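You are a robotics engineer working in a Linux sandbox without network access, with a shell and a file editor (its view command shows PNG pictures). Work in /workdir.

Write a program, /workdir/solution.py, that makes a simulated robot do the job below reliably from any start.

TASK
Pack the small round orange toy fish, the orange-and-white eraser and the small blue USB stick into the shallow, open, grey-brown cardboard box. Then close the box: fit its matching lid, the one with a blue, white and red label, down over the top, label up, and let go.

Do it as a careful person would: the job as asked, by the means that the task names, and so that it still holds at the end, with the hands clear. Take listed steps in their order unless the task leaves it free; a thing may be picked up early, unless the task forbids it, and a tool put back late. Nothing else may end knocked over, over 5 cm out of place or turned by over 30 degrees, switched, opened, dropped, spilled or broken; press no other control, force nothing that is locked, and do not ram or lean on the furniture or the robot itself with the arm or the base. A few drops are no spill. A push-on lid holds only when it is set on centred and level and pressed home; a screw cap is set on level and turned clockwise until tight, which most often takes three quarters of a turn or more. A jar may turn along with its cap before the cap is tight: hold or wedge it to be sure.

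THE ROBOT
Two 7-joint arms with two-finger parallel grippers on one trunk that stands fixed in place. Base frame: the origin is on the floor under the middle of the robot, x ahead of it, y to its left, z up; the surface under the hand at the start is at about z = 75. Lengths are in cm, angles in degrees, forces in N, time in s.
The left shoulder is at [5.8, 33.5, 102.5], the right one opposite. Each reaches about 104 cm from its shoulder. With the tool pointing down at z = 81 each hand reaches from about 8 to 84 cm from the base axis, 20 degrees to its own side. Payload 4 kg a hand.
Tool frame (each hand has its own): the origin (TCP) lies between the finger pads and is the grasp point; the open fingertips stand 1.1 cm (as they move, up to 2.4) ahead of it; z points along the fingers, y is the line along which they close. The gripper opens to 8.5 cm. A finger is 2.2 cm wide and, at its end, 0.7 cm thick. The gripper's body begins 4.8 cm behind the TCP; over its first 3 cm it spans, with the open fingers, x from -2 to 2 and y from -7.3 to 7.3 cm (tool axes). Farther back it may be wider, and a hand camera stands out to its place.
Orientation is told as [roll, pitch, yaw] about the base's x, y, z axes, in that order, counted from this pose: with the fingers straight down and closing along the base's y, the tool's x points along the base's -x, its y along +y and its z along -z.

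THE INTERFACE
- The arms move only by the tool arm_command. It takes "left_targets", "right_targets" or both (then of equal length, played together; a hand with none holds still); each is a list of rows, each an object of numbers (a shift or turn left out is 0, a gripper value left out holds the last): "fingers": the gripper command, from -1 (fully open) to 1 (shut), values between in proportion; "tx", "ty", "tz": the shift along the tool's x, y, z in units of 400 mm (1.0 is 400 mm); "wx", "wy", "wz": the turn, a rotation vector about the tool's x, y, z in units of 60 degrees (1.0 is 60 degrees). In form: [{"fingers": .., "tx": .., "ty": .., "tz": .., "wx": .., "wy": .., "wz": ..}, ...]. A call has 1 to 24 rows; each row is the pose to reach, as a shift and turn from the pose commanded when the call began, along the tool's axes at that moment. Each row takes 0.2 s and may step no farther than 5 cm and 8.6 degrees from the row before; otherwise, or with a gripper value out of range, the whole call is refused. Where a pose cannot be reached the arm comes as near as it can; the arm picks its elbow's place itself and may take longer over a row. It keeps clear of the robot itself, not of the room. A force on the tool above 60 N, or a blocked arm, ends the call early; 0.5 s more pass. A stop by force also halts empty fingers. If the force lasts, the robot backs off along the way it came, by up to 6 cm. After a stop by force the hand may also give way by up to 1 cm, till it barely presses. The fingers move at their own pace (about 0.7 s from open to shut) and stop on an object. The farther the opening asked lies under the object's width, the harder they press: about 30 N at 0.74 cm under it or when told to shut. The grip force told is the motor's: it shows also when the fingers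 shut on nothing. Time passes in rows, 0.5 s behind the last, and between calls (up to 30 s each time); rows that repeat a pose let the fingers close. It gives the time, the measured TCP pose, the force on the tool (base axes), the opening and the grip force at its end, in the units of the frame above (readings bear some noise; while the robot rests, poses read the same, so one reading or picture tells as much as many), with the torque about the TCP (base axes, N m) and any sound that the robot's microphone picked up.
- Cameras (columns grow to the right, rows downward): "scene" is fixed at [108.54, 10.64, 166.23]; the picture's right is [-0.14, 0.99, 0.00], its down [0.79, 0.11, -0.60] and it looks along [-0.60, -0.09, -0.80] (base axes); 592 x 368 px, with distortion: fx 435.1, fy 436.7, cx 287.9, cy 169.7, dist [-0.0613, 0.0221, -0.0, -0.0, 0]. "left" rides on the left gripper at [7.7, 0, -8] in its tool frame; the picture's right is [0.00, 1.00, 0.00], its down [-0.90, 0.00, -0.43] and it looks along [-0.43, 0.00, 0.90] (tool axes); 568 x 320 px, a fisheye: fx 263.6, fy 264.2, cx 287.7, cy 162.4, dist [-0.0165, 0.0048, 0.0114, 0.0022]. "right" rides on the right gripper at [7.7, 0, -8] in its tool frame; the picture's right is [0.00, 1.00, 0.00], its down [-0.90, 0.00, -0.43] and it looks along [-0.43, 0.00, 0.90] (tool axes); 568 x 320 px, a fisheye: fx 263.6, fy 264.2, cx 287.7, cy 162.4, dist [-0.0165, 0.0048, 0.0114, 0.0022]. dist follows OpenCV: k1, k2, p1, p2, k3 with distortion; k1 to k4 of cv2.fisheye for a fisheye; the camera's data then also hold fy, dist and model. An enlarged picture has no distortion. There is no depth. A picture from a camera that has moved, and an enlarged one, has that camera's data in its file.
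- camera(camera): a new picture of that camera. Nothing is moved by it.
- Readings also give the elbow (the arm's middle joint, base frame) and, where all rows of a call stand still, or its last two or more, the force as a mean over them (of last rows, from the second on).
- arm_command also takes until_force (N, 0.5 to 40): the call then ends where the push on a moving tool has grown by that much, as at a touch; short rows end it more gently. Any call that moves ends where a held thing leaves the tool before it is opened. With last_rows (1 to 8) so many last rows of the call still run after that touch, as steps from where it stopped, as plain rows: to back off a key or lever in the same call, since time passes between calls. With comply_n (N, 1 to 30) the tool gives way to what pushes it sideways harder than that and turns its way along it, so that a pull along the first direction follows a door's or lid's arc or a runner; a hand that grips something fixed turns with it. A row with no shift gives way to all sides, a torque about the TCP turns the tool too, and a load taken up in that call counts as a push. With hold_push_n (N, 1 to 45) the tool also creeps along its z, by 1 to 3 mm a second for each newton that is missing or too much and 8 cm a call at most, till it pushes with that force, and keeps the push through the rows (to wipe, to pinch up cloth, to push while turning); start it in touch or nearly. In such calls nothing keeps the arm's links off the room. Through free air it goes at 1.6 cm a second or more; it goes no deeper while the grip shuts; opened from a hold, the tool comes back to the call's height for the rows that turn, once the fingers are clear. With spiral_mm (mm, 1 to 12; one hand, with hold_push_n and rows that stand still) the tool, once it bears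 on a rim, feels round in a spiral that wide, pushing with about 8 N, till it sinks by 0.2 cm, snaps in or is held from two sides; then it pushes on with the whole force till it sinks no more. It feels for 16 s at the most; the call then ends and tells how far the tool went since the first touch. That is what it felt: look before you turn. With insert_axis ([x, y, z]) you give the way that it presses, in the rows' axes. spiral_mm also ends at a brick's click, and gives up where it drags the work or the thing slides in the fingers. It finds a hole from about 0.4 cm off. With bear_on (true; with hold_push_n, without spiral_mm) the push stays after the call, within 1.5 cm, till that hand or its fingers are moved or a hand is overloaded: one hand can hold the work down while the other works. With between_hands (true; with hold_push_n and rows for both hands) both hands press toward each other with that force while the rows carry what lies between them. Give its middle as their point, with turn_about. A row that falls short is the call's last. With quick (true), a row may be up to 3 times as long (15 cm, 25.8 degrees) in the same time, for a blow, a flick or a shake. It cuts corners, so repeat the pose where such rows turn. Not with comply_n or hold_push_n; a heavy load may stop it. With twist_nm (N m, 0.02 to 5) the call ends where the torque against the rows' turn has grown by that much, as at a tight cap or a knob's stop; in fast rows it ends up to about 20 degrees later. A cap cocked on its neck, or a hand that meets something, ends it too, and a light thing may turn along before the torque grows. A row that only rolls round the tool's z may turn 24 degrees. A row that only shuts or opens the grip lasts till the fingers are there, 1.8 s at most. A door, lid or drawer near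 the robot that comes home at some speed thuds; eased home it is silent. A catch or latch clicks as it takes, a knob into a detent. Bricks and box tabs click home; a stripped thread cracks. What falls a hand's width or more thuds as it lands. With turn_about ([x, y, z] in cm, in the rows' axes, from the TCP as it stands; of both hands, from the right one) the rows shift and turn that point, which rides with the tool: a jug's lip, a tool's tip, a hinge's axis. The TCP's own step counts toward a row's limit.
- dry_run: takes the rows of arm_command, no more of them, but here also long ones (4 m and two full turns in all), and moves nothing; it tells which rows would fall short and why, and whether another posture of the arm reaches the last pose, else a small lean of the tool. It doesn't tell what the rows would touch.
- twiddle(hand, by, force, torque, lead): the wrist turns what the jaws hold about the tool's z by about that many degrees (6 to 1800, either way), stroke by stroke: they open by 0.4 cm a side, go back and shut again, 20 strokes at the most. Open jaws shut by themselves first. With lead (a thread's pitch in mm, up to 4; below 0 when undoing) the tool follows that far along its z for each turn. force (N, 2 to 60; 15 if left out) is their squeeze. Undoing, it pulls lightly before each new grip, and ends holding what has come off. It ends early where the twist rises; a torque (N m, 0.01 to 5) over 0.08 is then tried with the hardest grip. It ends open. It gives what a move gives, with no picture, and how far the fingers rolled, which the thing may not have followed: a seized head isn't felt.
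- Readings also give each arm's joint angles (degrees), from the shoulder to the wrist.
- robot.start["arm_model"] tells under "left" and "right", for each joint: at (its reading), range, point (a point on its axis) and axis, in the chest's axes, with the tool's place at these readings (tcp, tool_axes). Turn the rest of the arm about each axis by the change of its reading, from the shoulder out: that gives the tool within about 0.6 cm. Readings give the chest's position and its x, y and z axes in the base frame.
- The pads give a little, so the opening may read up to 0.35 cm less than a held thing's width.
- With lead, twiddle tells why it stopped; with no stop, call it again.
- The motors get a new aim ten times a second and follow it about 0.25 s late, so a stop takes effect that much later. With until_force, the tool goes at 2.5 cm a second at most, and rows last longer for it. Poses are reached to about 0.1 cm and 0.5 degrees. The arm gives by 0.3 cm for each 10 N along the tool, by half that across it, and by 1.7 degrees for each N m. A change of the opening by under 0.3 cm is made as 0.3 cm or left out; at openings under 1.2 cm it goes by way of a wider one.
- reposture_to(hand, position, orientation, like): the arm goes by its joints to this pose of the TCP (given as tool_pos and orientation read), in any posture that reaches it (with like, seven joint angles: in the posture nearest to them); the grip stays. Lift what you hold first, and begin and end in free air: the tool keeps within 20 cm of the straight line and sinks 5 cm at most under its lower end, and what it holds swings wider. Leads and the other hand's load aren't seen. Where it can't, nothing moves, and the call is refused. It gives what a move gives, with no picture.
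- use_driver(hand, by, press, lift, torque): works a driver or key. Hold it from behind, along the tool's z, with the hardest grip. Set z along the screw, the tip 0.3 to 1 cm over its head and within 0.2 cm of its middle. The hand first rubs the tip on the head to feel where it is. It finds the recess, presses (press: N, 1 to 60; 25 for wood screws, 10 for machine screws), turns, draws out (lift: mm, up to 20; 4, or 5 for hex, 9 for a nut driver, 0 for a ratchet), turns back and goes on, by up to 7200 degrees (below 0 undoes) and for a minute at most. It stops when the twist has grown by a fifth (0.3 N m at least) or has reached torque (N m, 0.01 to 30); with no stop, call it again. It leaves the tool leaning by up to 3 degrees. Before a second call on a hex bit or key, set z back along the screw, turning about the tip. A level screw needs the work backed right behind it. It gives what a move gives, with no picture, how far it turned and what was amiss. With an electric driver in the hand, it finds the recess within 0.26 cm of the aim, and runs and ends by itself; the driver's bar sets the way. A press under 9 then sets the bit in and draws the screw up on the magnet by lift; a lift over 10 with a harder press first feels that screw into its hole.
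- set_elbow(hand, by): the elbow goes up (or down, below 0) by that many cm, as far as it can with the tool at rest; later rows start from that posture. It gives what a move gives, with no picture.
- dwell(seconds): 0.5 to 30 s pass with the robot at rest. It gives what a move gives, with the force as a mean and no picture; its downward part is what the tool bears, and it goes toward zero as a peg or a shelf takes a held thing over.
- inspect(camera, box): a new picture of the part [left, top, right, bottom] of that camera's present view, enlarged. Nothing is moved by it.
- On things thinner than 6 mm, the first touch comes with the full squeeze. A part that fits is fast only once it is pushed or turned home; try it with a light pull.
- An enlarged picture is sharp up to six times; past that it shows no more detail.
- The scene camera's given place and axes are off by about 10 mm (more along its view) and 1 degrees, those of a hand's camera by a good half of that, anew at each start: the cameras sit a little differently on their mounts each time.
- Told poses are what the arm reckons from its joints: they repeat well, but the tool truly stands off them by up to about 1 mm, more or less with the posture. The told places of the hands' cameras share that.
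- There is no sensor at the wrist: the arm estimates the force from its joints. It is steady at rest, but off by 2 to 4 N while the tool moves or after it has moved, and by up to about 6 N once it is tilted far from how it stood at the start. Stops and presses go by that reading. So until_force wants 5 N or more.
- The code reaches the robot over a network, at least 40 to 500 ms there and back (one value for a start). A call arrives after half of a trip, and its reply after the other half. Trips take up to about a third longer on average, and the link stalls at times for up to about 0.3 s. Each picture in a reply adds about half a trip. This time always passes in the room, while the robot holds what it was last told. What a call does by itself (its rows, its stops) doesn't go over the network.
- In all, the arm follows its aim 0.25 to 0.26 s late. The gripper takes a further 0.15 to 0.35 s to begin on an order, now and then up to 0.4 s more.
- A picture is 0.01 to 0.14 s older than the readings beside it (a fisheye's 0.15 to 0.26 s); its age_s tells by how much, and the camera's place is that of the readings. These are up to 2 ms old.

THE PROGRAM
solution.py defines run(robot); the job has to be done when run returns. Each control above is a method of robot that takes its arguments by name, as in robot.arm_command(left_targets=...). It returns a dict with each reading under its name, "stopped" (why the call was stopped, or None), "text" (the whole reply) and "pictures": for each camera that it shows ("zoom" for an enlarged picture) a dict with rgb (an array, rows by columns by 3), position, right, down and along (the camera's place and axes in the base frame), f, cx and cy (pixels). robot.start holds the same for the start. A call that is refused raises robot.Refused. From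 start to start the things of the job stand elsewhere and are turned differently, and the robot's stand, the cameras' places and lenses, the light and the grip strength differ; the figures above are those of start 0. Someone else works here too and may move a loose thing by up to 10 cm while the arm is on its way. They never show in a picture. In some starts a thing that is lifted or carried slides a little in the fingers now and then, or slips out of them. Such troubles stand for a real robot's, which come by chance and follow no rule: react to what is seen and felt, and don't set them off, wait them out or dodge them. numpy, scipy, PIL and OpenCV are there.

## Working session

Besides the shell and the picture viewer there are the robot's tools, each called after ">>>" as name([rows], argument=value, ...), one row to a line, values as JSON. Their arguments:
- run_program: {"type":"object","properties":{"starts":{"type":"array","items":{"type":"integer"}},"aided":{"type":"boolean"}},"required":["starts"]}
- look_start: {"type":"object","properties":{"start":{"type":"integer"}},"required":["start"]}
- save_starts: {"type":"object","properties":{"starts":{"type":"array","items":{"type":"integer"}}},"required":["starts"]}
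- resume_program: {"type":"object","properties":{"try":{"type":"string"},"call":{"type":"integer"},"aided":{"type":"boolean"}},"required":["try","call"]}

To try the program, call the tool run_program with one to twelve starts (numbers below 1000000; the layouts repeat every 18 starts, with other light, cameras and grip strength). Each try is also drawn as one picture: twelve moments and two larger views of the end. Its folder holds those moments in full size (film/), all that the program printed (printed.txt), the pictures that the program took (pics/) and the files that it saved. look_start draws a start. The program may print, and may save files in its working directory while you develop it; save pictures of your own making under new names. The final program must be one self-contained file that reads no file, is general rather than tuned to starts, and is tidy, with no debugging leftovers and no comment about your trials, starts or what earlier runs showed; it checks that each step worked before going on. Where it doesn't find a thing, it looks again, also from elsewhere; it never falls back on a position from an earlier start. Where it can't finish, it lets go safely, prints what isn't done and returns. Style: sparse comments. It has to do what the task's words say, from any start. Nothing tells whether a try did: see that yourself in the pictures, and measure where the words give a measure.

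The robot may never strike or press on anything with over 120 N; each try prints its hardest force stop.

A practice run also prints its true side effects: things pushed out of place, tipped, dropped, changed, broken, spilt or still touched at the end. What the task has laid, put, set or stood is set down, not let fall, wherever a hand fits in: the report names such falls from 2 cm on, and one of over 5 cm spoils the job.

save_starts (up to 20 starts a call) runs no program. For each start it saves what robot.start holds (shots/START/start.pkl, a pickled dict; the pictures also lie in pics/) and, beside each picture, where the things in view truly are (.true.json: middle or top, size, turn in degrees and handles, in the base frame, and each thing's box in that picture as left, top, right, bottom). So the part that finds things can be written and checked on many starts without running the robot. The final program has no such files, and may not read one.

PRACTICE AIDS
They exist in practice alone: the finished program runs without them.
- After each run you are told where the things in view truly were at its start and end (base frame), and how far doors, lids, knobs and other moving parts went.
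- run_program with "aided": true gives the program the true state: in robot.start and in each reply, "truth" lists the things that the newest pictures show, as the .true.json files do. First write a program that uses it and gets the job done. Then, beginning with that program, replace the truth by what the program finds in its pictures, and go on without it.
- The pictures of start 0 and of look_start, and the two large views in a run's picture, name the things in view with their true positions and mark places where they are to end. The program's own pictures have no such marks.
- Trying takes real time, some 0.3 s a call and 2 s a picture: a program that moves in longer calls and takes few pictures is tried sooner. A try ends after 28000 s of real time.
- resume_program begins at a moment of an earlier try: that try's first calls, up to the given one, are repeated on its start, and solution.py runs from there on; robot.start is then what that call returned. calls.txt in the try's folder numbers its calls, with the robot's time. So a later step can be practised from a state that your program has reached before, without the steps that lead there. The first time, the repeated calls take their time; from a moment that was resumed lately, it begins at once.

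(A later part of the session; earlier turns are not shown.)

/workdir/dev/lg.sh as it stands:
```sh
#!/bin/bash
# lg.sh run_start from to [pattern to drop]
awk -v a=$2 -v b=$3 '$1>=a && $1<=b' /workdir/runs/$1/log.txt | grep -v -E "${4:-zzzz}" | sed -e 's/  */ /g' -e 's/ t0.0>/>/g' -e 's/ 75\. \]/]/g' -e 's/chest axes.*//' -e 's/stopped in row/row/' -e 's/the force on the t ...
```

```bash
cd /workdir; cat src/f_eyes.py; cat dev/hook.py
```

```text
class Eyes:
    """Takes the pictures and keeps what is known about where things are."""

    def __init__(self, robot, arms):
        self.robot, self.arms = robot, arms
        self.mounts = {camera: np.zeros(6) for camera in ("scene", *SIDE)}
        self.calibrated = set()
        self.box = self.lid = self.last_view = None
        self.spots, self.packed = {}, {}

    def view(self, camera, picture=None):
        if picture is None:
            picture = self.robot.camera(camera=camera)["pictures"][camera]
        if camera == "scene":
            return View(picture, camera, self.mounts)
        self.last_view = View(picture, camera, self.mounts, self.arms.pose(camera), self.arms.width(camera))
        return self.last_view

    def look(self, hand, spot, height=27.0, rolls=range(20, 201, 15), across=None, aside=0.0):
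        """A picture of the spot from the hand's camera: from above, or aslant where the arm is too short."""
        arms, options, spot = self.arms, [], at(spot, TABLE)
        now = arms.wrist_roll(hand, spot, arms.aim[hand].yaw)
        hinge = np.cross(level_unit(spot - arms.shoulder[hand]), UP)
        for roll, slant in product(rolls, range(0, 41, 5)):
            yaw = arms.yaw_for_roll(hand, spot, roll)
            R = tool_turn(yaw, 10.0)
            upright = Pose(spin(yaw) @ [-0.08 * height, aside, height] - R @ CAMERA_AT, R)
            pose = arms.drawn_in(hand, wanted := Pose(spot, turn(slant * hinge)) @ upright)
            cost = slant / 6 + abs(roll - now) / 50 + 2 * apart(pose.p, wanted.p) + 5 * max(0.0, CLEAR_Z - pose.p[2])
            options.append((cost + (0 if across is None else 2 * np.cos(np.radians(yaw - across)) ** 2), pose))
        arms.make_room_for(hand)
        arms.travel(hand, min(options, key=lambda option: option[0])[1])
        return self.view(hand)

    def search(self):
        """Sets of fresh pictures, each from another place."""
        yield [self.view(camera) for camera in self.mounts]
        for hand, x, y in (("left", 54, 22), ("right", 54, -12), ("right", 54, -48), ("left", 48, -4), ("left", 70, 36)):
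            yield [self.look(hand, (x, y), 38.0, [20]), self.view("scene")]

    def get_bearings(self):
        views = [self.view(camera, picture) for camera, picture in self.robot.start["pictures"].items()]
        for item in ITEMS:
            self.spots[item] = next(iter(self.likely_spots(views, item)), None)
        self.box, self.lid = (next(iter(self.likely_blocks(views, size)), None) for size in (BOX, LID))
        self.find_lid()
        self.check_box("left")

    def likely_blocks(self, views, size):
        found = [entry for view in views for entry in find_rectangles(view, size)]
        found.sort(key=lambda entry: -entry[0] - sum(score**2 for score, pose in found if apart(pose.p, entry[1].p) < 6))
        poses = [pose for _, pose in found]
        return [pose for i, pose in enumerate(poses) if all(apart(pose.p, other.p) > 8 for other in poses[:i])]

    def likely_spots(self, views, item):
        found = [seen for view in views for seen in self.sight(view, Grid(*AREA, 0.2), 3.5)[item]]
        spots = [seen.p for seen in sorted(found, key=lambda seen: seen.misfit)]
        return [spot for i, spot in enumerate(spots) if all(apart(spot, other) > 5 for other in spots[:i])]

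    def find_lid(self):
        self.lid = self.locate(LID, self.lid, "right")

    def find_box(self, hand):
        """Measure the box anew; what lies in it is taken to have gone along."""
        old, self.box = self.box, self.locate(BOX, self.box, hand)
        if self.packed:
            moved = Pose(self.box.p, spin(old.yaw + wrap(self.box.yaw - old.yaw, 180))) @ old.inverse()
            self.packed = {item: Sighting(moved @ seen.pose, seen.misfit) for item, seen in self.packed.items()}

    def locate(self, size, guess, hand):
        """The pose of the box or the lid, measured from close by."""
        pose = guess and self.measure(size, guess, hand)
        for views in () if pose else self.search():
            for rough in self.likely_blocks(views, size)[:2]:
                pose = pose or self.measure(size, rough, hand)
            if pose:
                break
        if not pose:
            raise GiveUp(f"the {'lid' if size is LID else 'box'} can't be found")
        return pose

    def measure(self, size, guess, hand):
        for _ in range(3):
            view = self.look(hand, guess.p, 27.0 + guess.p[2] - TABLE, across=guess.yaw)
            floors = (TABLE, SEATED + 1) if size is LID and hand in self.calibrated else (TABLE,)
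            roughs = [pose for floor in floors for _, pose in find_rectangles(view, size, floor)[:2]]
            roughs = [pose for pose in roughs if apart(pose.p, guess.p) < 18]
            if roughs and hand not in self.calibrated:
                if apart(roughs[0].p, guess.p) < 5 and not self.calibrate(hand, size, roughs[0]):
                    continue
            elif hand in self.calibrated:
                fit = best_fit(fit_block([view], pose, size, ASKEW if size is LID else ROUGH) for pose in [guess] + roughs)
                if fit.good and apart(fit.pose.p, guess.p) < 5:
                    return self.settled(fit.pose, [view]) if size is LID else fit.pose
                roughs = [fit.pose] if fit.good else roughs
            if not roughs:
                return None
            guess = roughs[0]
        return None

    def calibrate(self, hand, size, pose):
        """Find how the camera really sits on the hand, from views of one block at three yaws."""
        stations = [(20, 4.0), (105, -4.0), (190, 0.0)]
        if self.arms.wrist_roll(hand, pose.p, self.arms.aim[hand].yaw) > 105:
            stations.reverse()
        views = [self.look(hand, pose.p, rolls=[roll], aside=aside) for roll, aside in stations]
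        fit = fit_block(views, pose, size, calibrate=True)
        if fit.good and fit.shares.min() > 0.33 and np.abs(fit.mount / MOUNT).max() < 4:
            self.mounts[hand] = fit.mount
            self.calibrated.add(hand)
        return hand in self.calibrated

    @staticmethod
    def settled(lid, views):
        """The lid's pose, made level if it lies on the table."""
        if abs(lid.p[2] - TABLE) > 0.5 or lid.tilt > 3:
            return lid
        return fit_block(views, Pose(at(lid.p, TABLE), spin(lid.yaw)), LID, KNOWN).pose

    def lid_unmoved(self, hands):
        """Whether these hands' cameras show the lid where it was; its pose is refined if so."""
        views = [self.view(hand) for hand in hands]
        fit = fit_block(views, self.lid, LID, HELD)
        if fit.good:
            self.lid = self.settled(fit.pose, views)
        return fit.good

    def box_unmoved(self, hand):
        return fit_block([self.view(hand)], self.box, BOX, KNOWN).shares[0] > 0.35

    def in_box(self, spot):
        return bool((np.abs(self.box.inverse()(spot)[:2]) < BOX[:2] / 2 - 0.5).all())

    def sight(self, view, grid, limit=3.0):
        found = find_items(view, grid, self.box, limit)
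        label = None if self.lid is None else self.lid(at(LABEL_AT, LID[2]))
        return {item: [seen for seen in found[item] if label is None or apart(seen.p, label) > 3] for item in ITEMS}

    def check_box(self, hand):
        """Note which things lie in the box."""
        self.find_box(hand)
        found = self.sight(self.last_view, Grid.around(self.box.p, 13, 0.1))
        self.packed = {item: seen for item in ITEMS for seen in found[item][::-1] if self.in_box(seen.p)}
        self.spots.update({item: seen.p for item, seen in self.packed.items()})

    def hand_for(self, spot):
        """The hand that best reaches both the spot and the box."""

        def effort(hand):
            there, box = (self.arms.stretch(hand, at(p, TABLE + 8)) - EASY_STRETCH for p in (spot, self.box.p))
            return 4 * max(there, 0) + max(box, 0) + apart(self.arms.aim[hand].p, spot) / 100

        return min(SIDE, key=effort)

    def item_near(self, item, spot):
        for _ in range(2):
            found = self.sight(self.look(self.hand_for(spot), spot, 23.0), Grid.around(spot, 16, 0.1))[item]
            if not found or apart(found[0].p, spot) < 5:
                break
            spot = found[0].p
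        return found[0] if found else None

    def find_item(self, item):
        seen = self.spots[item] is not None and self.item_near(item, self.spots[item])
        for views in () if seen else self.search():
            for spot in self.likely_spots(views, item)[:2]:
                seen = seen or self.item_near(item, spot)
            if seen:
                break
        return seen or None




# ---- dev tracing
np.set_printoptions(precision=2, suppress=True, linewidth=200)
_LOG=open('log.txt','w'); _J=[]; _T={}; _D=[0]
def _f(x):
    if isinstance(x,Pose): return f'<{x.p} y{(x.yaw if x.R[2,2]>0 else heading(-x.R[:,0])):.1f} t{x.tilt:.1f}>'
    if isinstance(x,Fit): return f'Fit({_f(x.pose)} sh{x.shares} sl{x.slack:.3f} {x.mount if x.mount is not None else ""} {"good" if x.good else "BAD"})'
    if isinstance(x,Sighting): return f'S({x.p[:2]} y{x.pose.yaw:.0f} m{x.misfit:.1f})'
    if isinstance(x,Grasp): return f'G({_f(x.tool)} o{x.opening:.1f} {x.room})'
    if isinstance(x,Item): return x.name
    if isinstance(x,View): return 'v'+x.camera+str(getattr(x,'n',''))
    for n in ('ROUGH','KNOWN','HELD','ASKEW'):
        if x is globals()[n]: return n
    if isinstance(x,(list,tuple)): return '['+' '.join(map(_f,x))+']'
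    if isinstance(x,dict): return ' '.join(f'{_f(k)}={_f(v)}' for k,v in x.items() if not(isinstance(v,list) and not v))
    if x is BOX: return 'BOX'
    if x is LID: return 'LID'
    if isinstance(x,(np.ndarray,str,int,bool,np.bool_,type(None))): return str(x)
    if isinstance(x,float): return f'{x:.2f}'
    return ''
def _log(s):
    t=_J[0].arms.reading['t'] if _J else 0
    _LOG.write(f'{t:6.1f} '+' '*_D[0]+s+'\n'); _LOG.flush()
def _wrap(fn,name,enter=False):
    def w(*a,**k):
        if enter: _log(f'> {name} {_f(a)}')
        _D[0]+=1
        try: r=fn(*a,**k)
        finally: _D[0]-=1
        _log(f'{name} {"" if enter else _f(a)+_f(k)} -> {_f(r)}'); return r
    return w
for _n in('fit_block','plan_pick','plan_place','plan_lid'): globals()[_n]=_wrap(globals()[_n],_n)
for _c in [c for c in globals().values() if isinstance(c,type) and c.__name__ in('Hold','Eyes','Packer','Closer')]:
    for _n in('locate','find_item','pick','place','slide_lid','put_lid_on','press_home','fit_over','deliver','put_back','calibrate'):
        if _n in _c.__dict__: setattr(_c,_n,_wrap(_c.__dict__[_n],_n,True))
    for _n in('touch_lid','take','box_unmoved','lid_unmoved','see_past_lid','item_near','set_down'):
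        if _n in _c.__dict__: setattr(_c,_n,_wrap(_c.__dict__[_n],_n))
_arr=Arms.arrived
def _arrived(s,h):
    a=s.aim[h]; r=_arr(s,h)
    if not r: _log(f'NOT ARRIVED {h} {_f(a)} {_f(s.pose(h))} q{s.reading[h+"_joint angles"]} '+s.reading['text'].split('\n')[-1][:200])
    return r
Arms.arrived=_arrived
_N={'toy fish':'fish','eraser':'eraser','usb stick':'usb','flat cardboard box':'box','cardboard box lid':'lid'}
class _R:
    def __init__(s,r): s.r=r; s.start=r.start; s.Refused=r.Refused; s.n=0; s.pics={}
    def __getattr__(s,n):
        def call(**k):
            r=getattr(s.r,n)(**k); s.n+=1
            if n=='camera':
                for t in r.get('truth',[]):
                    v=(t['centre'],t.get('yaw'),t.get('tilt'))
                    if t['name'] in _N and _T.get(t['name'])!=v: _T[t['name']]=v; _log(f'TRUTH {_N[t["name"]]} {v}')
            if r.get('stopped') and not s.pics: s.pics=1; _log('FULL '+r['stopped'])
            if r.get('stopped'): _log(f'STOP call {s.n}: {r["stopped"][:110]} L{r["left_tool_pos"]} R{r["right_tool_pos"]} w{r["left_width"]},{r["right_width"]}')
            elif n=='arm_command' and len([1 for x in k if x.endswith('targets')])==2: _log(f'two call {s.n}: L{r["left_tool_pos"]} F{r["left_force"]} R{r["right_tool_pos"]} F{r["right_force"]}')
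            elif n=='arm_command' and any(x.get('fingers')==1 for v in k.values() if isinstance(v,list) for x in v): _log(f'grip call {s.n}: w {r["left_width"]},{r["right_width"]} f {r["left_gripper_force"]},{r["right_gripper_force"]}')
            for h in SIDE:
                if n=='arm_command' and h+'_targets' in k and r[h+'_joint angles'][1]<8: _log(f'LOWQ2 {h} {r[h+"_tool_pos"]} {r[h+"_joint angles"]}')
            if n=='reposture_to': _log(f'REPOSTURE {k} {r[k["hand"]+"_joint angles"]} {r[k["hand"]+"_tool_pos"]}')
            if n=='dry_run': _log('dry '+r['text'][:300])
            for l in r.get('text','').split('\n'):
                if 'sound' in l or 'heard' in l or 'microphone' in l: _log('SOUND '+l)
            return r
        return call
_VS=[]
_vi=View.__init__
def _vinit(s,picture,camera,mounts,tool=None,width=OPEN):
    _vi(s,picture,camera,mounts,tool,width); s.n=len(_VS); _VS.append((picture,camera,{k:v.copy() for k,v in mounts.items()},None if tool is None else (tool.p,tool.R),width,dict(_T)))
View.__init__=_vinit
_cb=Eyes.check_box
def _cb2(s,h): _cb(s,h); _log('packed '+_f(s.packed))
Eyes.check_box=_cb2
_ji=Eyes.__init__
def _jinit(s,*r): _ji(s,*r); _J.append(s)
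Eyes.__init__=_jinit
_run=run
def run(robot):
    import pickle
    try: _run(_R(robot))
    finally:
        pickle.dump([({**p,'rgb':cv2.imencode('.jpg',p['rgb'],[1,97])[1]},*r) for p,*r in _VS],open('views.pkl','wb'))
```

```bash
cd /workdir; W=260 dev/lg.sh 017_start10 205 262 'ASKEW|locate|ROUGH|find_item'; ls; ls tries 2>/dev/null | tail -5
```

```text
 205.7 NOT ARRIVED left <[ 46.37 -31.34 85.81] y84.0 t22.0> <[ 46.25 -31.44 86.21] y84.3 t22.4> q[44.3, 62.9, -23.9, 43.5, 6.9, 58.9, 40.6] 
 207.1 fit_block [[vleft34 vright35] <[ 45.42 -40.42] y174.0> LID HELD] -> Fit(<[ 45.46 -40.45 75.08] y174.2 t0.6> sh[0.83 0.89] sl0.014 good)
 207.1 fit_block [[vleft34 vright35] <[ 45.46 -40.45] y174.2> LID KNOWN] -> Fit(<[ 45.45 -40.45] y174.2> sh[0.69 0.87] sl0.015 good)
 207.1 lid_unmoved [ left=1 right=-1] -> True
 207.1 dry every row is in reach
 207.1 two call 98: L[46.42, -31.35, 79.81] F[-0.2, 2.0, 0.1] R[44.53, -49.54, 79.78] F[1.4, -0.3, 1.4]
 210.8 two call 99: L[46.39, -31.35, 76.78] F[-1.0, 0.5, 1.4] R[44.55, -49.5, 76.79] F[1.1, 1.4, 1.3]
 213.0 two call 100: L[46.4, -32.75, 76.79] F[-1.3, 9.3, 3.5] R[44.8, -48.24, 76.83] F[-0.3, -7.5, -0.5]
 215.1 take [] -> True
 215.1 two call 101: L[46.42, -32.71, 81.78] F[0.1, 7.1, -0.1] R[44.81, -48.2, 82.03] F[0.4, -5.2, -0.8]
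 216.6 > deliver [ ]
 216.6 two call 102: L[47.45, -6.38, 82.03] F[3.8, 5.3, 1.8] R[35.16, -16.13, 81.91] F[-4.9, -5.3, -1.7]
 220.2 TRUTH lid ([41.3, -11.2, 81.4], 128.0, 1)
 220.2 fit_block [[vleft36 vright37] <[ 41.2 -11.28 80.2 ] y128.6> LID HELD] -> Fit(<[ 41.25 -11.13 80.48] y128.6 t2.2> sh[0.51 0.64] sl0.016 good)
 220.2 fit_block [[vleft36 vright37] <[ 45.57 -16.75] y128.6> BOX KNOWN] -> Fit(<[ 45.48 -17.02] y129.3> sh[0.62 0.51] sl0.089 good)
 220.2 see_past_lid [ ] -> True
 220.2 > fit_over [ <[ 45.48 -17.02 78.8 ] y39.3> [ 45.48 -17.02]]
 220.2 two call 105: L[48.26, -7.64, 82.57] F[3.7, 10.4, 0.6] R[35.36, -16.55, 81.85] F[-4.5, -5.4, -1.5]
 223.4 STOP call 106: row 5 (right hand): the force on the tool changed by as much as was asked; the commanded pose now l L[48.29, -7.64, 80.88] R[35.21, -16.54, 80.33] w8.51,8.51
 226.0 fit_over -> False
 226.0 two call 107: L[48.46, -7.6, 80.11] F[1.5, 2.6, 2.3] R[35.56, -16.58, 81.62] F[-2.6, -2.7, 0.3]
 227.5 two call 108: L[44.87, -2.2, 80.26] F[4.5, 2.6, 0.1] R[31.93, -11.08, 81.91] F[-2.8, -3.1, 0.3]
 229.4 TRUTH lid ([38.3, -6.7, 80.3], 129.0, 6)
 229.4 fit_block [[vleft38 vright39] <[ 41.05 -11.6 80.2 ] y129.3> LID HELD] -> Fit(<[ 40.89 -11.67 80.31] y129.0 t0.9> sh[0.19 0.07] sl0.048 BAD)
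 229.4 see_past_lid [ ] -> False
 229.4 deliver -> None
 229.4 > put_back [ ]
 229.4 two call 111: L[44.7, -20.57, 80.67] F[2.3, 19.3, 0.5] R[38.21, -34.73, 82.35] F[-3.0, -10.8, 1.8]
 234.3 STOP call 112: row 2 (left hand): force L[44.77, -20.61, 80.61] R[38.14, -34.89, 82.02] w8.51,8.51
 235.7 put_back -> None
 235.7 two call 113: L[45.0, -19.97, 80.55] F[-1.4, 0.4, 1.4] R[37.94, -34.97, 82.12] F[0.9, 1.6, 0.8]
 237.0 two call 114: L[45.99, -19.72, 89.52] F[-0.3, 1.1, 0.8] R[39.45, -34.3, 91.04] F[-1.2, 1.3, -0.7]
 238.6 put_lid_on -> True
 245.7 NOT ARRIVED left <[ 37. 61. 100.] y90.0> <[58.73 72.97 96.46] y77.1 t6.2> q[-36.4, 69.7, -19.6, 2.4, 22.0, 113.7, 139.6] 
 252.4 NOT ARRIVED right <[ 45.45 -44.07 97.96] y-90.0 t10.0> <[ 42.61 -28.65 97.44] y-106.0 t8.7> q[-34.0, 78.8, -124.8, 99.5, -118.4, -117.4, 175.4] 
 254.6 NOT ARRIVED right <[ 45.45 -44.07 97.96] y-90.0 t10.0> <[ 42.61 -28.65 97.45] y-106.0 t8.7> q[-34.0, 78.8, -124.8, 99.5, -118.4, -117.4, 175.4] 
 255.7 REPOSTURE {'hand': 'right', 'position': [45.447363152957784, -44.065271921382546, 97.95555811897809], 'orientation': [0.0, 10.000000000000002, -89.98639256461935], 'like': [0, 30, 0, 80, 0, 70, 175.4]} [5.0, 22.4, 39.1, 96.6, -23.5, 72.9, 130.8] [45.4, 
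build.sh
dev
pics
runs
shots
solution.py
src
start0
view
```

```bash
cd /workdir; ls runs/017_start10 runs/017_start10/film; sed -n 92,122p runs/017_start10/calls.txt | cut -c1-260; grep -n 'FULL' runs/017_start10/log.txt; W=260 dev/lg.sh 017_start10 165 206 'ASKEW|locate|ROUGH|find_item'
```

```text
runs/017_start10:
calls.txt
film
film.png
log.txt
pics
printed.txt
solution.py
views.pkl

runs/017_start10/film:
00_0s.png
01_23s.png
02_48s.png
03_75s.png
04_93s.png
05_111s.png
06_140s.png
07_168s.png
08_199s.png
09_249s.png
10_285s.png
11_333s.png
92 204.6 s arm_command
93 205.7 s arm_command
94 207.1 s arm_command
95 207.5 s camera
96 208.1 s camera
97 209.0 s dry_run
98 210.8 s arm_command
99 213.0 s arm_command
100 215.1 s arm_command
101 216.6 s arm_command
102 220.2 s arm_command
103 220.6 s camera
104 221.2 s camera
105 223.4 s arm_command
106 226.0 s arm_command
107 227.5 s arm_command
108 229.4 s arm_command
109 229.8 s camera
110 230.4 s camera
111 234.3 s arm_command
112 235.7 s arm_command
113 237.0 s arm_command
114 238.6 s arm_command
115 244.7 s arm_command
116 245.7 s arm_command
117 249.2 s arm_command
118 251.2 s arm_command
119 252.4 s arm_command
120 253.5 s arm_command
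121 254.6 s arm_command
122 255.7 s arm_command
101: 175.7   FULL stopped in row 8 (right hand): the force on the tool changed by as much as was asked; the commanded pose now lies on the row's line, as far along as the tool got
 168.0 plan_lid [ <[ 53.09 -40.34] y174.0> <[ 45.57 -16.74] y128.5> []] -> [1 [<[ 45.09 -40.34] y174.0> <[ 45.09 -40.34] y174.0>]]
 168.0 > slide_lid [ [<[ 45.09 -40.34] y174.0> <[ 45.09 -40.34] y174.0>]]
 173.6 fit_block [[vright29] <[ 53.09 -40.34] y174.0> LID HELD] -> Fit(<[ 53.14 -40.33 75.1 ] y174.1 t0.5> sh[0.84] sl0.022 good)
 173.6 fit_block [[vright29] <[ 53.14 -40.33] y174.1> LID KNOWN] -> Fit(<[ 53.12 -40.35] y174.2> sh[0.81] sl0.022 good)
 173.6 lid_unmoved [ [right]] -> True
 175.7 FULL row 8 (right hand): forcees on the row's line, as far along as the tool got
 175.7 STOP call 81: row 8 (right hand): the force on the tool changed by as much as was asked; the commanded pose now l L[37.0, 60.98, 99.93] R[53.18, -40.33, 77.95] w8.51,8.51
 178.1 touch_lid [ right -108.28] -> 76.85
 180.8 slide_lid -> None
 182.9 TRUTH lid ([45.4, -40.5, 75.9], 174.0, 0)
 182.9 fit_block [[vright30] <[ 45.42 -40.42] y174.0> LID KNOWN] -> Fit(<[ 45.42 -40.42] y174.0> sh[0.84] sl0.023 good)
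 193.7 plan_lid [ <[ 45.42 -40.42] y174.0> <[ 45.57 -16.75] y128.6> []] -> [1 []]
 193.7 > put_lid_on [ 1]
 205.7 NOT ARRIVED left <[ 46.37 -31.34 85.81] y84.0 t22.0> <[ 46.25 -31.44 86.21] y84.3 t22.4> q[44.3, 62.9, -23.9, 43.5, 6.9, 58.9, 40.6] 
```

```bash
cd /workdir; cat > solution.py <<'E'
def run(robot):
    print(robot.start['text'])
    r=robot.arm_command(left_targets=[{}]*3,right_targets=[{}]*3)
    print(r['text'])
E
```

```text
(no output)
```

>>> resume_program(try="runs/017_start10", call=105)

```text
start 10: the program ran to its end; ended at 225 s after 1 calls; force stops 0; side effects: card lid is still touched; picture: runs/018_start10/film.png
truly, at the start (base frame, cm): toy fish middle [58.2, 4.4, 76.5], turned 135.0 degrees; flat cardboard box middle [45.5, -16.8, 76.9], turned -51.0 degrees; eraser middle [42.9, 20.9, 75.6], turned -5.0 degrees; usb stick middle [67.1, 38.3, 75.4], turned -70.0 degrees; cardboard box lid middle [53.1, -40.4, 75.9], turned 174.0 degrees; spare power adapter middle [52.0, 28.0, 77.6], turned -90.0 degrees; recorder record key middle [70.5, 18.4, 80.6], slid to -0.0 (shut 0.0, open 0.3); recorder play key middle [70.5, 15.7, 80.6], slid to -0.0 (shut 0.0, open 0.3); recorder rewind key middle [70.5, 13.0, 80.6], slid to -0.0 (shut 0.0, open 0.3); recorder forward key middle [70.5, 10.3, 80.6], slid to -0.0 (shut 0.0, open 0.3); patch lead middle [64.3, 17.9, 75.3]; recorder stop key middle [70.5, 7.6, 80.6], slid to -0.0 (shut 0.0, open 0.3); patch lead plug middle [63.1, 5.7, 75.5], turned -11.0 degrees; patch lead plug middle [64.7, 29.8, 75.5], turned -171.0 degrees; recorder lid middle [77.7, 13.0, 80.8], turned to -0.0 degrees (shut 0.0, open 95.0); cassette middle [66.5, -5.0, 75.6], turned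 -87.0 degrees
truly, at the end (base frame, cm): toy fish middle [44.6, -11.9, 76.9], turned 138.0 degrees; flat cardboard box middle [45.5, -16.8, 76.9], turned -51.0 degrees; eraser middle [49.5, -19.0, 76.0], turned -2.0 degrees; usb stick middle [41.2, -14.7, 75.8], turned -92.0 degrees; cardboard box lid middle [41.8, -12.0, 81.5], turned 128.0 degrees; cassette middle [66.5, -5.0, 75.6], turned -87.0 degrees; patch lead plug middle [63.1, 5.7, 75.5], turned -11.0 degrees; recorder stop key middle [70.5, 7.6, 80.6], slid to -0.0 (shut 0.0, open 0.3); recorder forward key middle [70.5, 10.3, 80.6], slid to -0.0 (shut 0.0, open 0.3); recorder rewind key middle [70.5, 13.0, 80.6], slid to -0.0 (shut 0.0, open 0.3); rechargeable battery middle [73.0, -24.3, 76.1], turned -90.0 degrees; microphone plug middle [77.6, -2.5, 75.6], turned -90.0 degrees; patch lead middle [64.3, 17.9, 75.3]; rechargeable battery middle [73.0, -26.9, 76.1], turned -90.0 degrees; recorder play key middle [70.5, 15.7, 80.6], slid to -0.0 (shut 0.0, open 0.3); wooden tray middle [73.0, -28.0, 75.6], turned -90.0 degrees
truly, parts that move: recorder record key slides from 0 (shut) to 3 (open) mm: -0 at the start, -0 to -0 on the way, -0 at the end; recorder play key slides from 0 (shut) to 3 (open) mm: -0 at the start, -0 to -0 on the way, -0 at the end; recorder rewind key slides from 0 (shut) to 3 (open) mm: -0 at the start, -0 to -0 on the way, -0 at the end; recorder forward key slides from 0 (shut) to 3 (open) mm: -0 at the start, -0 to -0 on the way, -0 at the end; recorder stop key slides from 0 (shut) to 3 (open) mm: -0 at the start, -0 to -0 on the way, -0 at the end; recorder lid turns from 0 (shut) to 95 (open) degrees: -0 at the start, -0 to -0 on the way, -0 at the end; notebook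 cover turns from 0 (shut) to 178 (open) degrees: -0 at the start, -0 to -0 on the way, -0 at the end
t: 223.4
left_tool_pos: [48.26, -7.64, 82.58]
left_orientation: [-1.0, 19.1, 38.0]
left_force: [3.7, 10.4, 0.6]
left_moment: [-0.42, 0.36, -0.21]
left_width: 8.51
left_gripper_force: 0.1
left_joint angles: [16.9, 58.8, -38.6, 67.4, 14.8, 64.3, 94.6]
left_elbow: [40.4, 23.2, 124.58]
right_tool_pos: [35.35, -16.54, 81.86]
right_orientation: [0.0, 21.8, -142.1]
right_force: [-4.5, -5.4, -1.5]
right_moment: [-0.11, -0.08, -0.25]
right_width: 8.51
right_gripper_force: 0.7
right_joint angles: [3.8, 25.2, -26.7, 145.3, -34.9, -11.8, 47.4]
right_elbow: [23.7, -32.4, 140.69]
right hand out of reach, approached as far as the arm can: row 1 (row 1: joint 4 at its end (1 is at the shoulder); short by 1.4 cm and 2.0 degrees)
left joints allow a turn about the tool's z of: [100.0, -310.0]
right joints allow a turn about the tool's z of: [260.0, -140.0]
chest position: [0.01, -0.0, 102.48]
chest axes: [[1.0, 0.0, 0.0], [0.0, 1.0, 0.0], [0.0, 0.0, 1.0]]
t: 224.9
left_tool_pos: [48.25, -7.64, 82.59]
left_orientation: [-1.0, 19.1, 38.0]
left_force: [3.7, 10.4, 0.7]
left_mean force: [3.65, 10.38, 0.68]
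left_moment: [-0.41, 0.36, -0.21]
left_width: 8.51
left_gripper_force: 0.0
left_joint angles: [17.0, 58.8, -38.6, 67.5, 14.9, 64.3, 94.6]
left_elbow: [40.4, 23.2, 124.58]
right_tool_pos: [35.35, -16.53, 81.86]
right_orientation: [0.0, 21.8, -142.1]
right_force: [-4.6, -5.5, -1.5]
right_mean force: [-4.51, -5.51, -1.47]
right_moment: [-0.1, -0.1, -0.24]
right_width: 8.51
right_gripper_force: 0.6
right_joint angles: [3.8, 25.2, -26.7, 145.3, -34.9, -11.8, 47.4]
right_elbow: [23.7, -32.4, 140.69]
left joints allow a turn about the tool's z of: [100.0, -310.0]
right joints allow a turn about the tool's z of: [260.0, -140.0]
chest position: [0.01, -0.0, 102.48]
chest axes: [[1.0, 0.0, 0.0], [0.0, 1.0, 0.0], [0.0, 0.0, 1.0]]
```

```bash
cd /workdir; sed -n 1,110p src/c_find.py; cat src/b_view.py | sed -n 1,40p
```

```text
@dataclass(frozen=True)
class Item:
    name: str
    hue: float
    patch: tuple  # length and width of the coloured part
    fill: float  # how much of that rectangle it covers
    patch_height: float
    tail: float  # length of the rest, at one end of the coloured part
    gap: float  # under the fingertips when it is gripped

    @property
    def room(self):
        return np.array([self.patch[0] + 2 * self.tail, self.patch[1]])


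FISH = Item("toy fish", 19.0, (2.6, 2.3), 0.76, 2.0, 0.6, 0.9)
ERASER = Item("eraser", 23.0, (3.9, 2.3), 0.92, 1.1, 2.2, 0.15)
STICK = Item("USB stick", 218.0, (4.0, 1.8), 0.9, 0.7, 1.2, 0.15)
ITEMS = (FISH, ERASER, STICK)
LABEL_HUE = 201.0
LABEL_AT = np.array([5.035, 2.02])
LABEL = np.array([6.05, 4.05])


@dataclass
class Sighting:
    """The middle of an item's coloured part, with x toward its tail."""

    pose: Pose
    misfit: float

    @property
    def p(self):
        return self.pose.p


def coloured(rgb, hue, spread, saturation, value):
    hsv = cv2.cvtColor(rgb, cv2.COLOR_RGB2HSV)
    return (np.abs(wrap(hsv[..., 0] - hue)) < spread) & (hsv[..., 1] > saturation) & (hsv[..., 2] > value)


def bare(rgb):
    """Where the table top shows, lit or shaded."""
    low, high = rgb.min(-1), rgb.max(-1)
    return (low > 0.48) & (high - low < 0.22 * high)


def tail_first(view, item, pose):
    """The pose turned toward the end at which the three edges of a pale tail show."""
    start, half, z = item.patch[0] / 2, item.patch[1] / 2, item.patch_height
    steps, spots = np.linspace(-0.45, 0.25, 8), np.linspace(0.15, 0.9, 6)
    edges = [[[(start + u * item.tail, side * (half + d), z) for d in steps] for u in spots] for side in (1, -1)]
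    edges.append([[(start + item.tail + d, (2 * u - 1) * half, z) for d in steps] for u in spots])

    def sharpness(end):
        return sum(np.abs(np.diff(view.sample(view.value, view.project(end(edge))).mean(0))).max() ** 0.5 for edge in edges)

    return max([pose, pose.turned(180)], key=sharpness)


def item_patches(view, item, grid, boxed):
    """Sightings of the item's coloured part; boxed marks the cells that lie in the box."""
    rgb, seen = view.from_above(grid, TABLE + item.patch_height)
    mask = coloured(rgb, item.hue, 12, 0.48, np.where(boxed, 0.14, 0.25)) & seen
    mask = cv2.morphologyEx(mask.astype(np.uint8), cv2.MORPH_CLOSE, grid.disc(0.25))
    labels, _ = ndimage.label(ndimage.binary_fill_holes(mask))
    hsv, table, found = cv2.cvtColor(rgb, cv2.COLOR_RGB2HSV), bare(rgb) | boxed, []
    for index in np.flatnonzero(np.bincount(labels.ravel())[1:] * grid.step**2 > 1.2) + 1:
        blob = labels == index
        corners = cv2.boxPoints(cv2.minAreaRect(grid.xy[blob].astype(np.float32)))
        along, across = sorted((corners[1] - corners[0], corners[2] - corners[1]), key=np.linalg.norm)[::-1]
        size = np.array([np.linalg.norm(along), np.linalg.norm(across)]) + grid.step / 2
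        if size[0] > 7.0:
            continue
        away = ndimage.distance_transform_edt(~blob) * grid.step
        ring = table[(away > 0.8) & (away < 1.8) & seen]
        hue, saturation, _ = np.median(hsv[blob], 0)
        misfit = (
            abs(wrap(hue - item.hue)) / 5
            + abs(blob.sum() * grid.step**2 / size.prod() - item.fill) / 0.2
            + max(0.0, 0.62 - saturation) / 0.08
            + abs(np.log(size[0] / item.patch[0])) / 0.3
            + abs(np.log(size[1] / item.patch[1])) / 0.6
            + max(0.0, 0.55 - ring.sum() / max(ring.size, 1)) / 0.15
            + 2.0 * (not seen[away < 0.25].all())
        )
        if item is FISH:
            depth = ndimage.distance_transform_edt(blob)
            centre = grid.xy[depth > 0.8 * depth.max()].mean(0)
            spokes = grid.xy[blob] - centre
            pose = Pose(at(centre, TABLE), spin(heading(spokes[np.argmax(np.hypot(*spokes.T))])))
        else:
            pose = tail_first(view, item, Pose(at(corners.mean(0), TABLE), spin(heading(along))))
        found.append(Sighting(pose, float(misfit)))
    return found


def find_items(view, grid, box, limit):
    """For each item its sightings, the likeliest first. A patch counts only for the item that it fits best."""
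    boxed = np.zeros(grid.shape, bool) if box is None else grid.covered(box, BOX, 0.5)
    found = {item: item_patches(view, item, grid, boxed) for item in ITEMS}
    rivals = sum(found.values(), [])

    def fits_best(seen):
        return seen.misfit <= min([limit] + [rival.misfit for rival in rivals if apart(rival.p, seen.p) < 1.3])

    return {item: sorted(filter(fits_best, found[item]), key=lambda seen: seen.misfit) for item in ITEMS}


def outline_kernel(size, yaw, step, band=1.2):
class Grid:
    """A level raster over the table: rows run along x, columns along y."""

    def __init__(self, x0, x1, y0, y1, step):
        self.origin, self.step = np.array([x0, y0], float), step
        self.xy = np.stack(np.meshgrid(np.arange(x0, x1, step), np.arange(y0, y1, step), indexing="ij"), -1)
        self.shape = self.xy.shape[:2]

    @classmethod
    def around(cls, centre, half, step):
        return cls(centre[0] - half, centre[0] + half, centre[1] - half, centre[1] + half, step)

    def lookup(self, image, points, outside=0.0):
        index = (np.asarray(points)[..., :2] - self.origin) / self.step
        return ndimage.map_coordinates(image, np.moveaxis(index, -1, 0), order=1, cval=outside)

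    def disc(self, radius):
        size = 2 * int(round(radius / self.step)) + 1
        return cv2.getStructuringElement(cv2.MORPH_ELLIPSE, (size, size))

    def covered(self, pose, size, margin=0.0):
        local = (self.xy - pose.p[:2]) @ spin(pose.yaw)[:2, :2]
        return (np.abs(local) <= size[:2] / 2 + margin).all(-1)


class View:
    """A picture with its camera model. Colours are scaled so that the table top is white."""

    def __init__(self, picture, camera, mounts, tool=None, width=OPEN):
        self.camera, self.mounts, self.lens = camera, mounts, picture
        axes = np.column_stack([picture[key] for key in ("right", "down", "along")])
        self.told = Pose(np.array(picture["position"], float), Rotation.from_matrix(axes).as_matrix())
        rgb = picture["rgb"].astype(np.float32)
        self.usable = np.ones(rgb.shape[:2], np.uint8)
        if picture.get("model") == "fisheye":
            rows, columns = np.indices(rgb.shape[:2])
            self.usable[np.hypot(columns - picture["cx"], rows - picture["cy"]) > 1.04 * picture["f"]] = 0
        if tool is not None:
            for side in (1, -1):
                knuckles = [(x, side * y, -5.5) for x in (-2.5, 2.5) for y in (0, 7.5)]
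```

```bash
cd /workdir; W=230 dev/lg.sh 017_start8 60 150 'ASKEW|locate|ROUGH|find_item|two call'
```

```text
 65.2 grip call 30: w 2.27,8.53 f 34.8,0.0
 67.2 pick -> G(<[54.79 31. 78.28] y149.5> o3.5 [3.8 2.3])
 67.2 > place [ left toy fish G(<[54.79 31. 78.28] y149.5> o3.5 [3.8 2.3])]
 68.8 plan_place [ left toy fish G(<[54.79 31. 78.28] y149.5> o3.5 [3.8 2.3]) <[58.3 -0.61] y78.5> ] -> <[58.57 -6.79 78.58] y77.0>
 72.8 TRUTH fish ([58.5, -6.9, 82.8], 168.0, 3)
 72.8 fit_block [[vleft15] <[58.3 -0.61] y78.5> BOX KNOWN] -> Fit(<[58.3 -0.6] y78.3> sh[0.63] sl0.059 good)
 72.8 box_unmoved [ left] -> True
 79.8 set_down [ left <[58.57 -6.79 78.58] y77.0> 2.00] -> True
 79.8 place -> None
 83.0 TRUTH fish ([58.5, -6.9, 76.9], 168.0, 0)
 83.0 packed toy fish=S([58.41 -7.18] y-101 m1.0)
 86.2 item_near [ eraser [56.75 13.53]] -> S([57.42 13.85] y-30 m0.5)
 86.2 > pick [ left eraser S([57.42 13.85] y-30 m0.5)]
 86.2 plan_pick [ left eraser S([57.42 13.85] y-30 m0.5) <[58.31 -0.62] y78.3> []] -> G(<[56.66 14.46 77.77] y141.5 t24.0> o3.9 [8.3 2.3])
 88.6 plan_pick [ left eraser S([57.37 13.9 ] y-31 m0.5) <[58.31 -0.62] y78.3> []] -> G(<[56.13 14.72 77.71] y141.0 t12.0> o3.9 [8.3 2.3])
 94.4 grip call 45: w 2.25,8.53 f 34.8,0.0
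 96.2 pick -> G(<[56.13 14.72 77.71] y141.0 t12.0> o3.9 [8.3 2.3])
 96.2 > place [ left eraser G(<[56.13 14.72 77.71] y141.0 t12.0> o3.9 [8.3 2.3])]
 97.9 plan_place [ left eraser G(<[56.13 14.72 77.71] y141.0 t12.0> o3.9 [8.3 2.3]) <[58.31 -0.62] y78.3> toy fish=S([58.41 -7.18] y-101 m1.0)] -> <[59.7 3. 78.01] y127.0 t12.0>
 100.8 TRUTH eraser ([61.4, 0.7, 81.9], -54.0, 0)
 100.8 fit_block [[vleft19] <[58.31 -0.62] y78.3> BOX KNOWN] -> Fit(<[58.22 -0.64] y78.5> sh[0.5] sl0.034 good)
 100.8 box_unmoved [ left] -> True
 100.8 FULL row 4 (left hand): forcees on the row's line, as far along as the tool got
 100.8 STOP call 49: row 4 (left hand): force L[59.71, 2.95, 81.37] R[37.03, -60.97, 99.99] w2.2,8.53
 103.8 STOP call 50: row 2 (left hand): force L[59.72, 2.95, 81.17] R[37.03, -60.98, 99.99] w2.2,8.53
 106.5 set_down [ left <[59.7 3. 78.01] y127.0 t12.0> 2.00] -> False
 108.6 TRUTH eraser ([57.2, 0.0, 90.8], -28.0, 3)
 108.6 plan_place [ left eraser G(<[56.13 14.72 77.71] y141.0 t12.0> o3.9 [8.3 2.3]) <[58.32 -0.63] y78.4> toy fish=S([58.42 -7.19] y-101 m1.0)] -> <[59.06 2.89 78.01] y157.0 t12.0>
 112.5 TRUTH eraser ([61.7, 1.8, 82.1], -23.0, 5)
 112.5 fit_block [[vleft21] <[58.32 -0.63] y78.4> BOX KNOWN] -> Fit(<[58.18 -0.65] y78.6> sh[0.52] sl0.037 good)
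 112.5 box_unmoved [ left] -> True
 112.5 STOP call 56: row 5 (left hand): force L[59.13, 2.87, 80.91] R[37.03, -60.97, 99.99] w2.2,8.53
 115.8 STOP call 57: row 2 (left hand): force L[59.09, 2.86, 80.87] R[37.03, -60.97, 99.99] w2.2,8.53
 118.4 set_down [ left <[59.06 2.89 78.01] y157.0 t12.0> 2.00] -> False
 120.3 TRUTH fish ([58.6, -6.9, 76.9], 168.0, 0)
 120.3 TRUTH box ([58.4, -0.6, 76.9], 78.0, 0)
 120.3 TRUTH eraser ([57.1, -0.3, 90.7], -13.0, 2)
 120.3 plan_place [ left eraser G(<[56.13 14.72 77.71] y141.0 t12.0> o3.9 [8.3 2.3]) <[58.35 -0.61] y78.0> toy fish=S([58.42 -7.17] y-102 m1.0)] -> <[59.82 3.36 78.01] y-153.0 t12.0>
 124.6 TRUTH eraser ([62.3, 4.7, 81.8], 27.0, 1)
 124.6 fit_block [[vleft23] <[58.35 -0.61] y78.0> BOX KNOWN] -> Fit(<[58.25 -0.62] y77.4> sh[0.37] sl0.046 good)
 124.6 box_unmoved [ left] -> True
 124.6 STOP call 63: row 4 (left hand): force L[59.79, 3.4, 81.44] R[37.03, -60.97, 99.99] w2.2,8.53
 127.4 STOP call 64: row 3 (left hand): force L[59.91, 3.36, 80.54] R[37.03, -60.98, 99.99] w2.2,8.53
 130.4 set_down [ left <[59.82 3.36 78.01] y-153.0 t12.0> 2.00] -> False
 132.8 TRUTH eraser ([57.1, -0.3, 91.0], -13.0, 10)
 132.8 plan_place [ left eraser G(<[56.13 14.72 77.71] y141.0 t12.0> o3.9 [8.3 2.3]) <[58.42 -0.63] y77.8> toy fish=S([58.45 -7.19] y-102 m1.0)] -> <[59.26 3.11 78.01] y-173.0 t12.0>
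 136.7 TRUTH eraser ([62.1, 3.5, 82.3], 7.0, 13)
 136.7 fit_block [[vleft25] <[58.42 -0.63] y77.8> BOX KNOWN] -> Fit(<[58.34 -0.56] y77.4> sh[0.45] sl0.037 good)
 136.7 box_unmoved [ left] -> True
 136.7 STOP call 70: row 5 (left hand): force L[59.19, 3.14, 80.36] R[37.03, -60.97, 99.99] w2.2,8.53
 140.0 STOP call 71: row 2 (left hand): force L[59.31, 3.07, 80.21] R[37.03, -60.97, 99.99] w2.2,8.53
 142.7 set_down [ left <[59.26 3.11 78.01] y-173.0 t12.0> 2.00] -> False
 144.5 TRUTH box ([58.5, -0.6, 76.9], 78.0, 0)
 144.5 TRUTH eraser ([57.1, -0.3, 91.1], -13.0, 12)
 147.6 STOP call 76: row 7 (left hand): force L[56.11, 14.69, 77.92] R[37.03, -60.97, 99.99] w2.2,8.53
```

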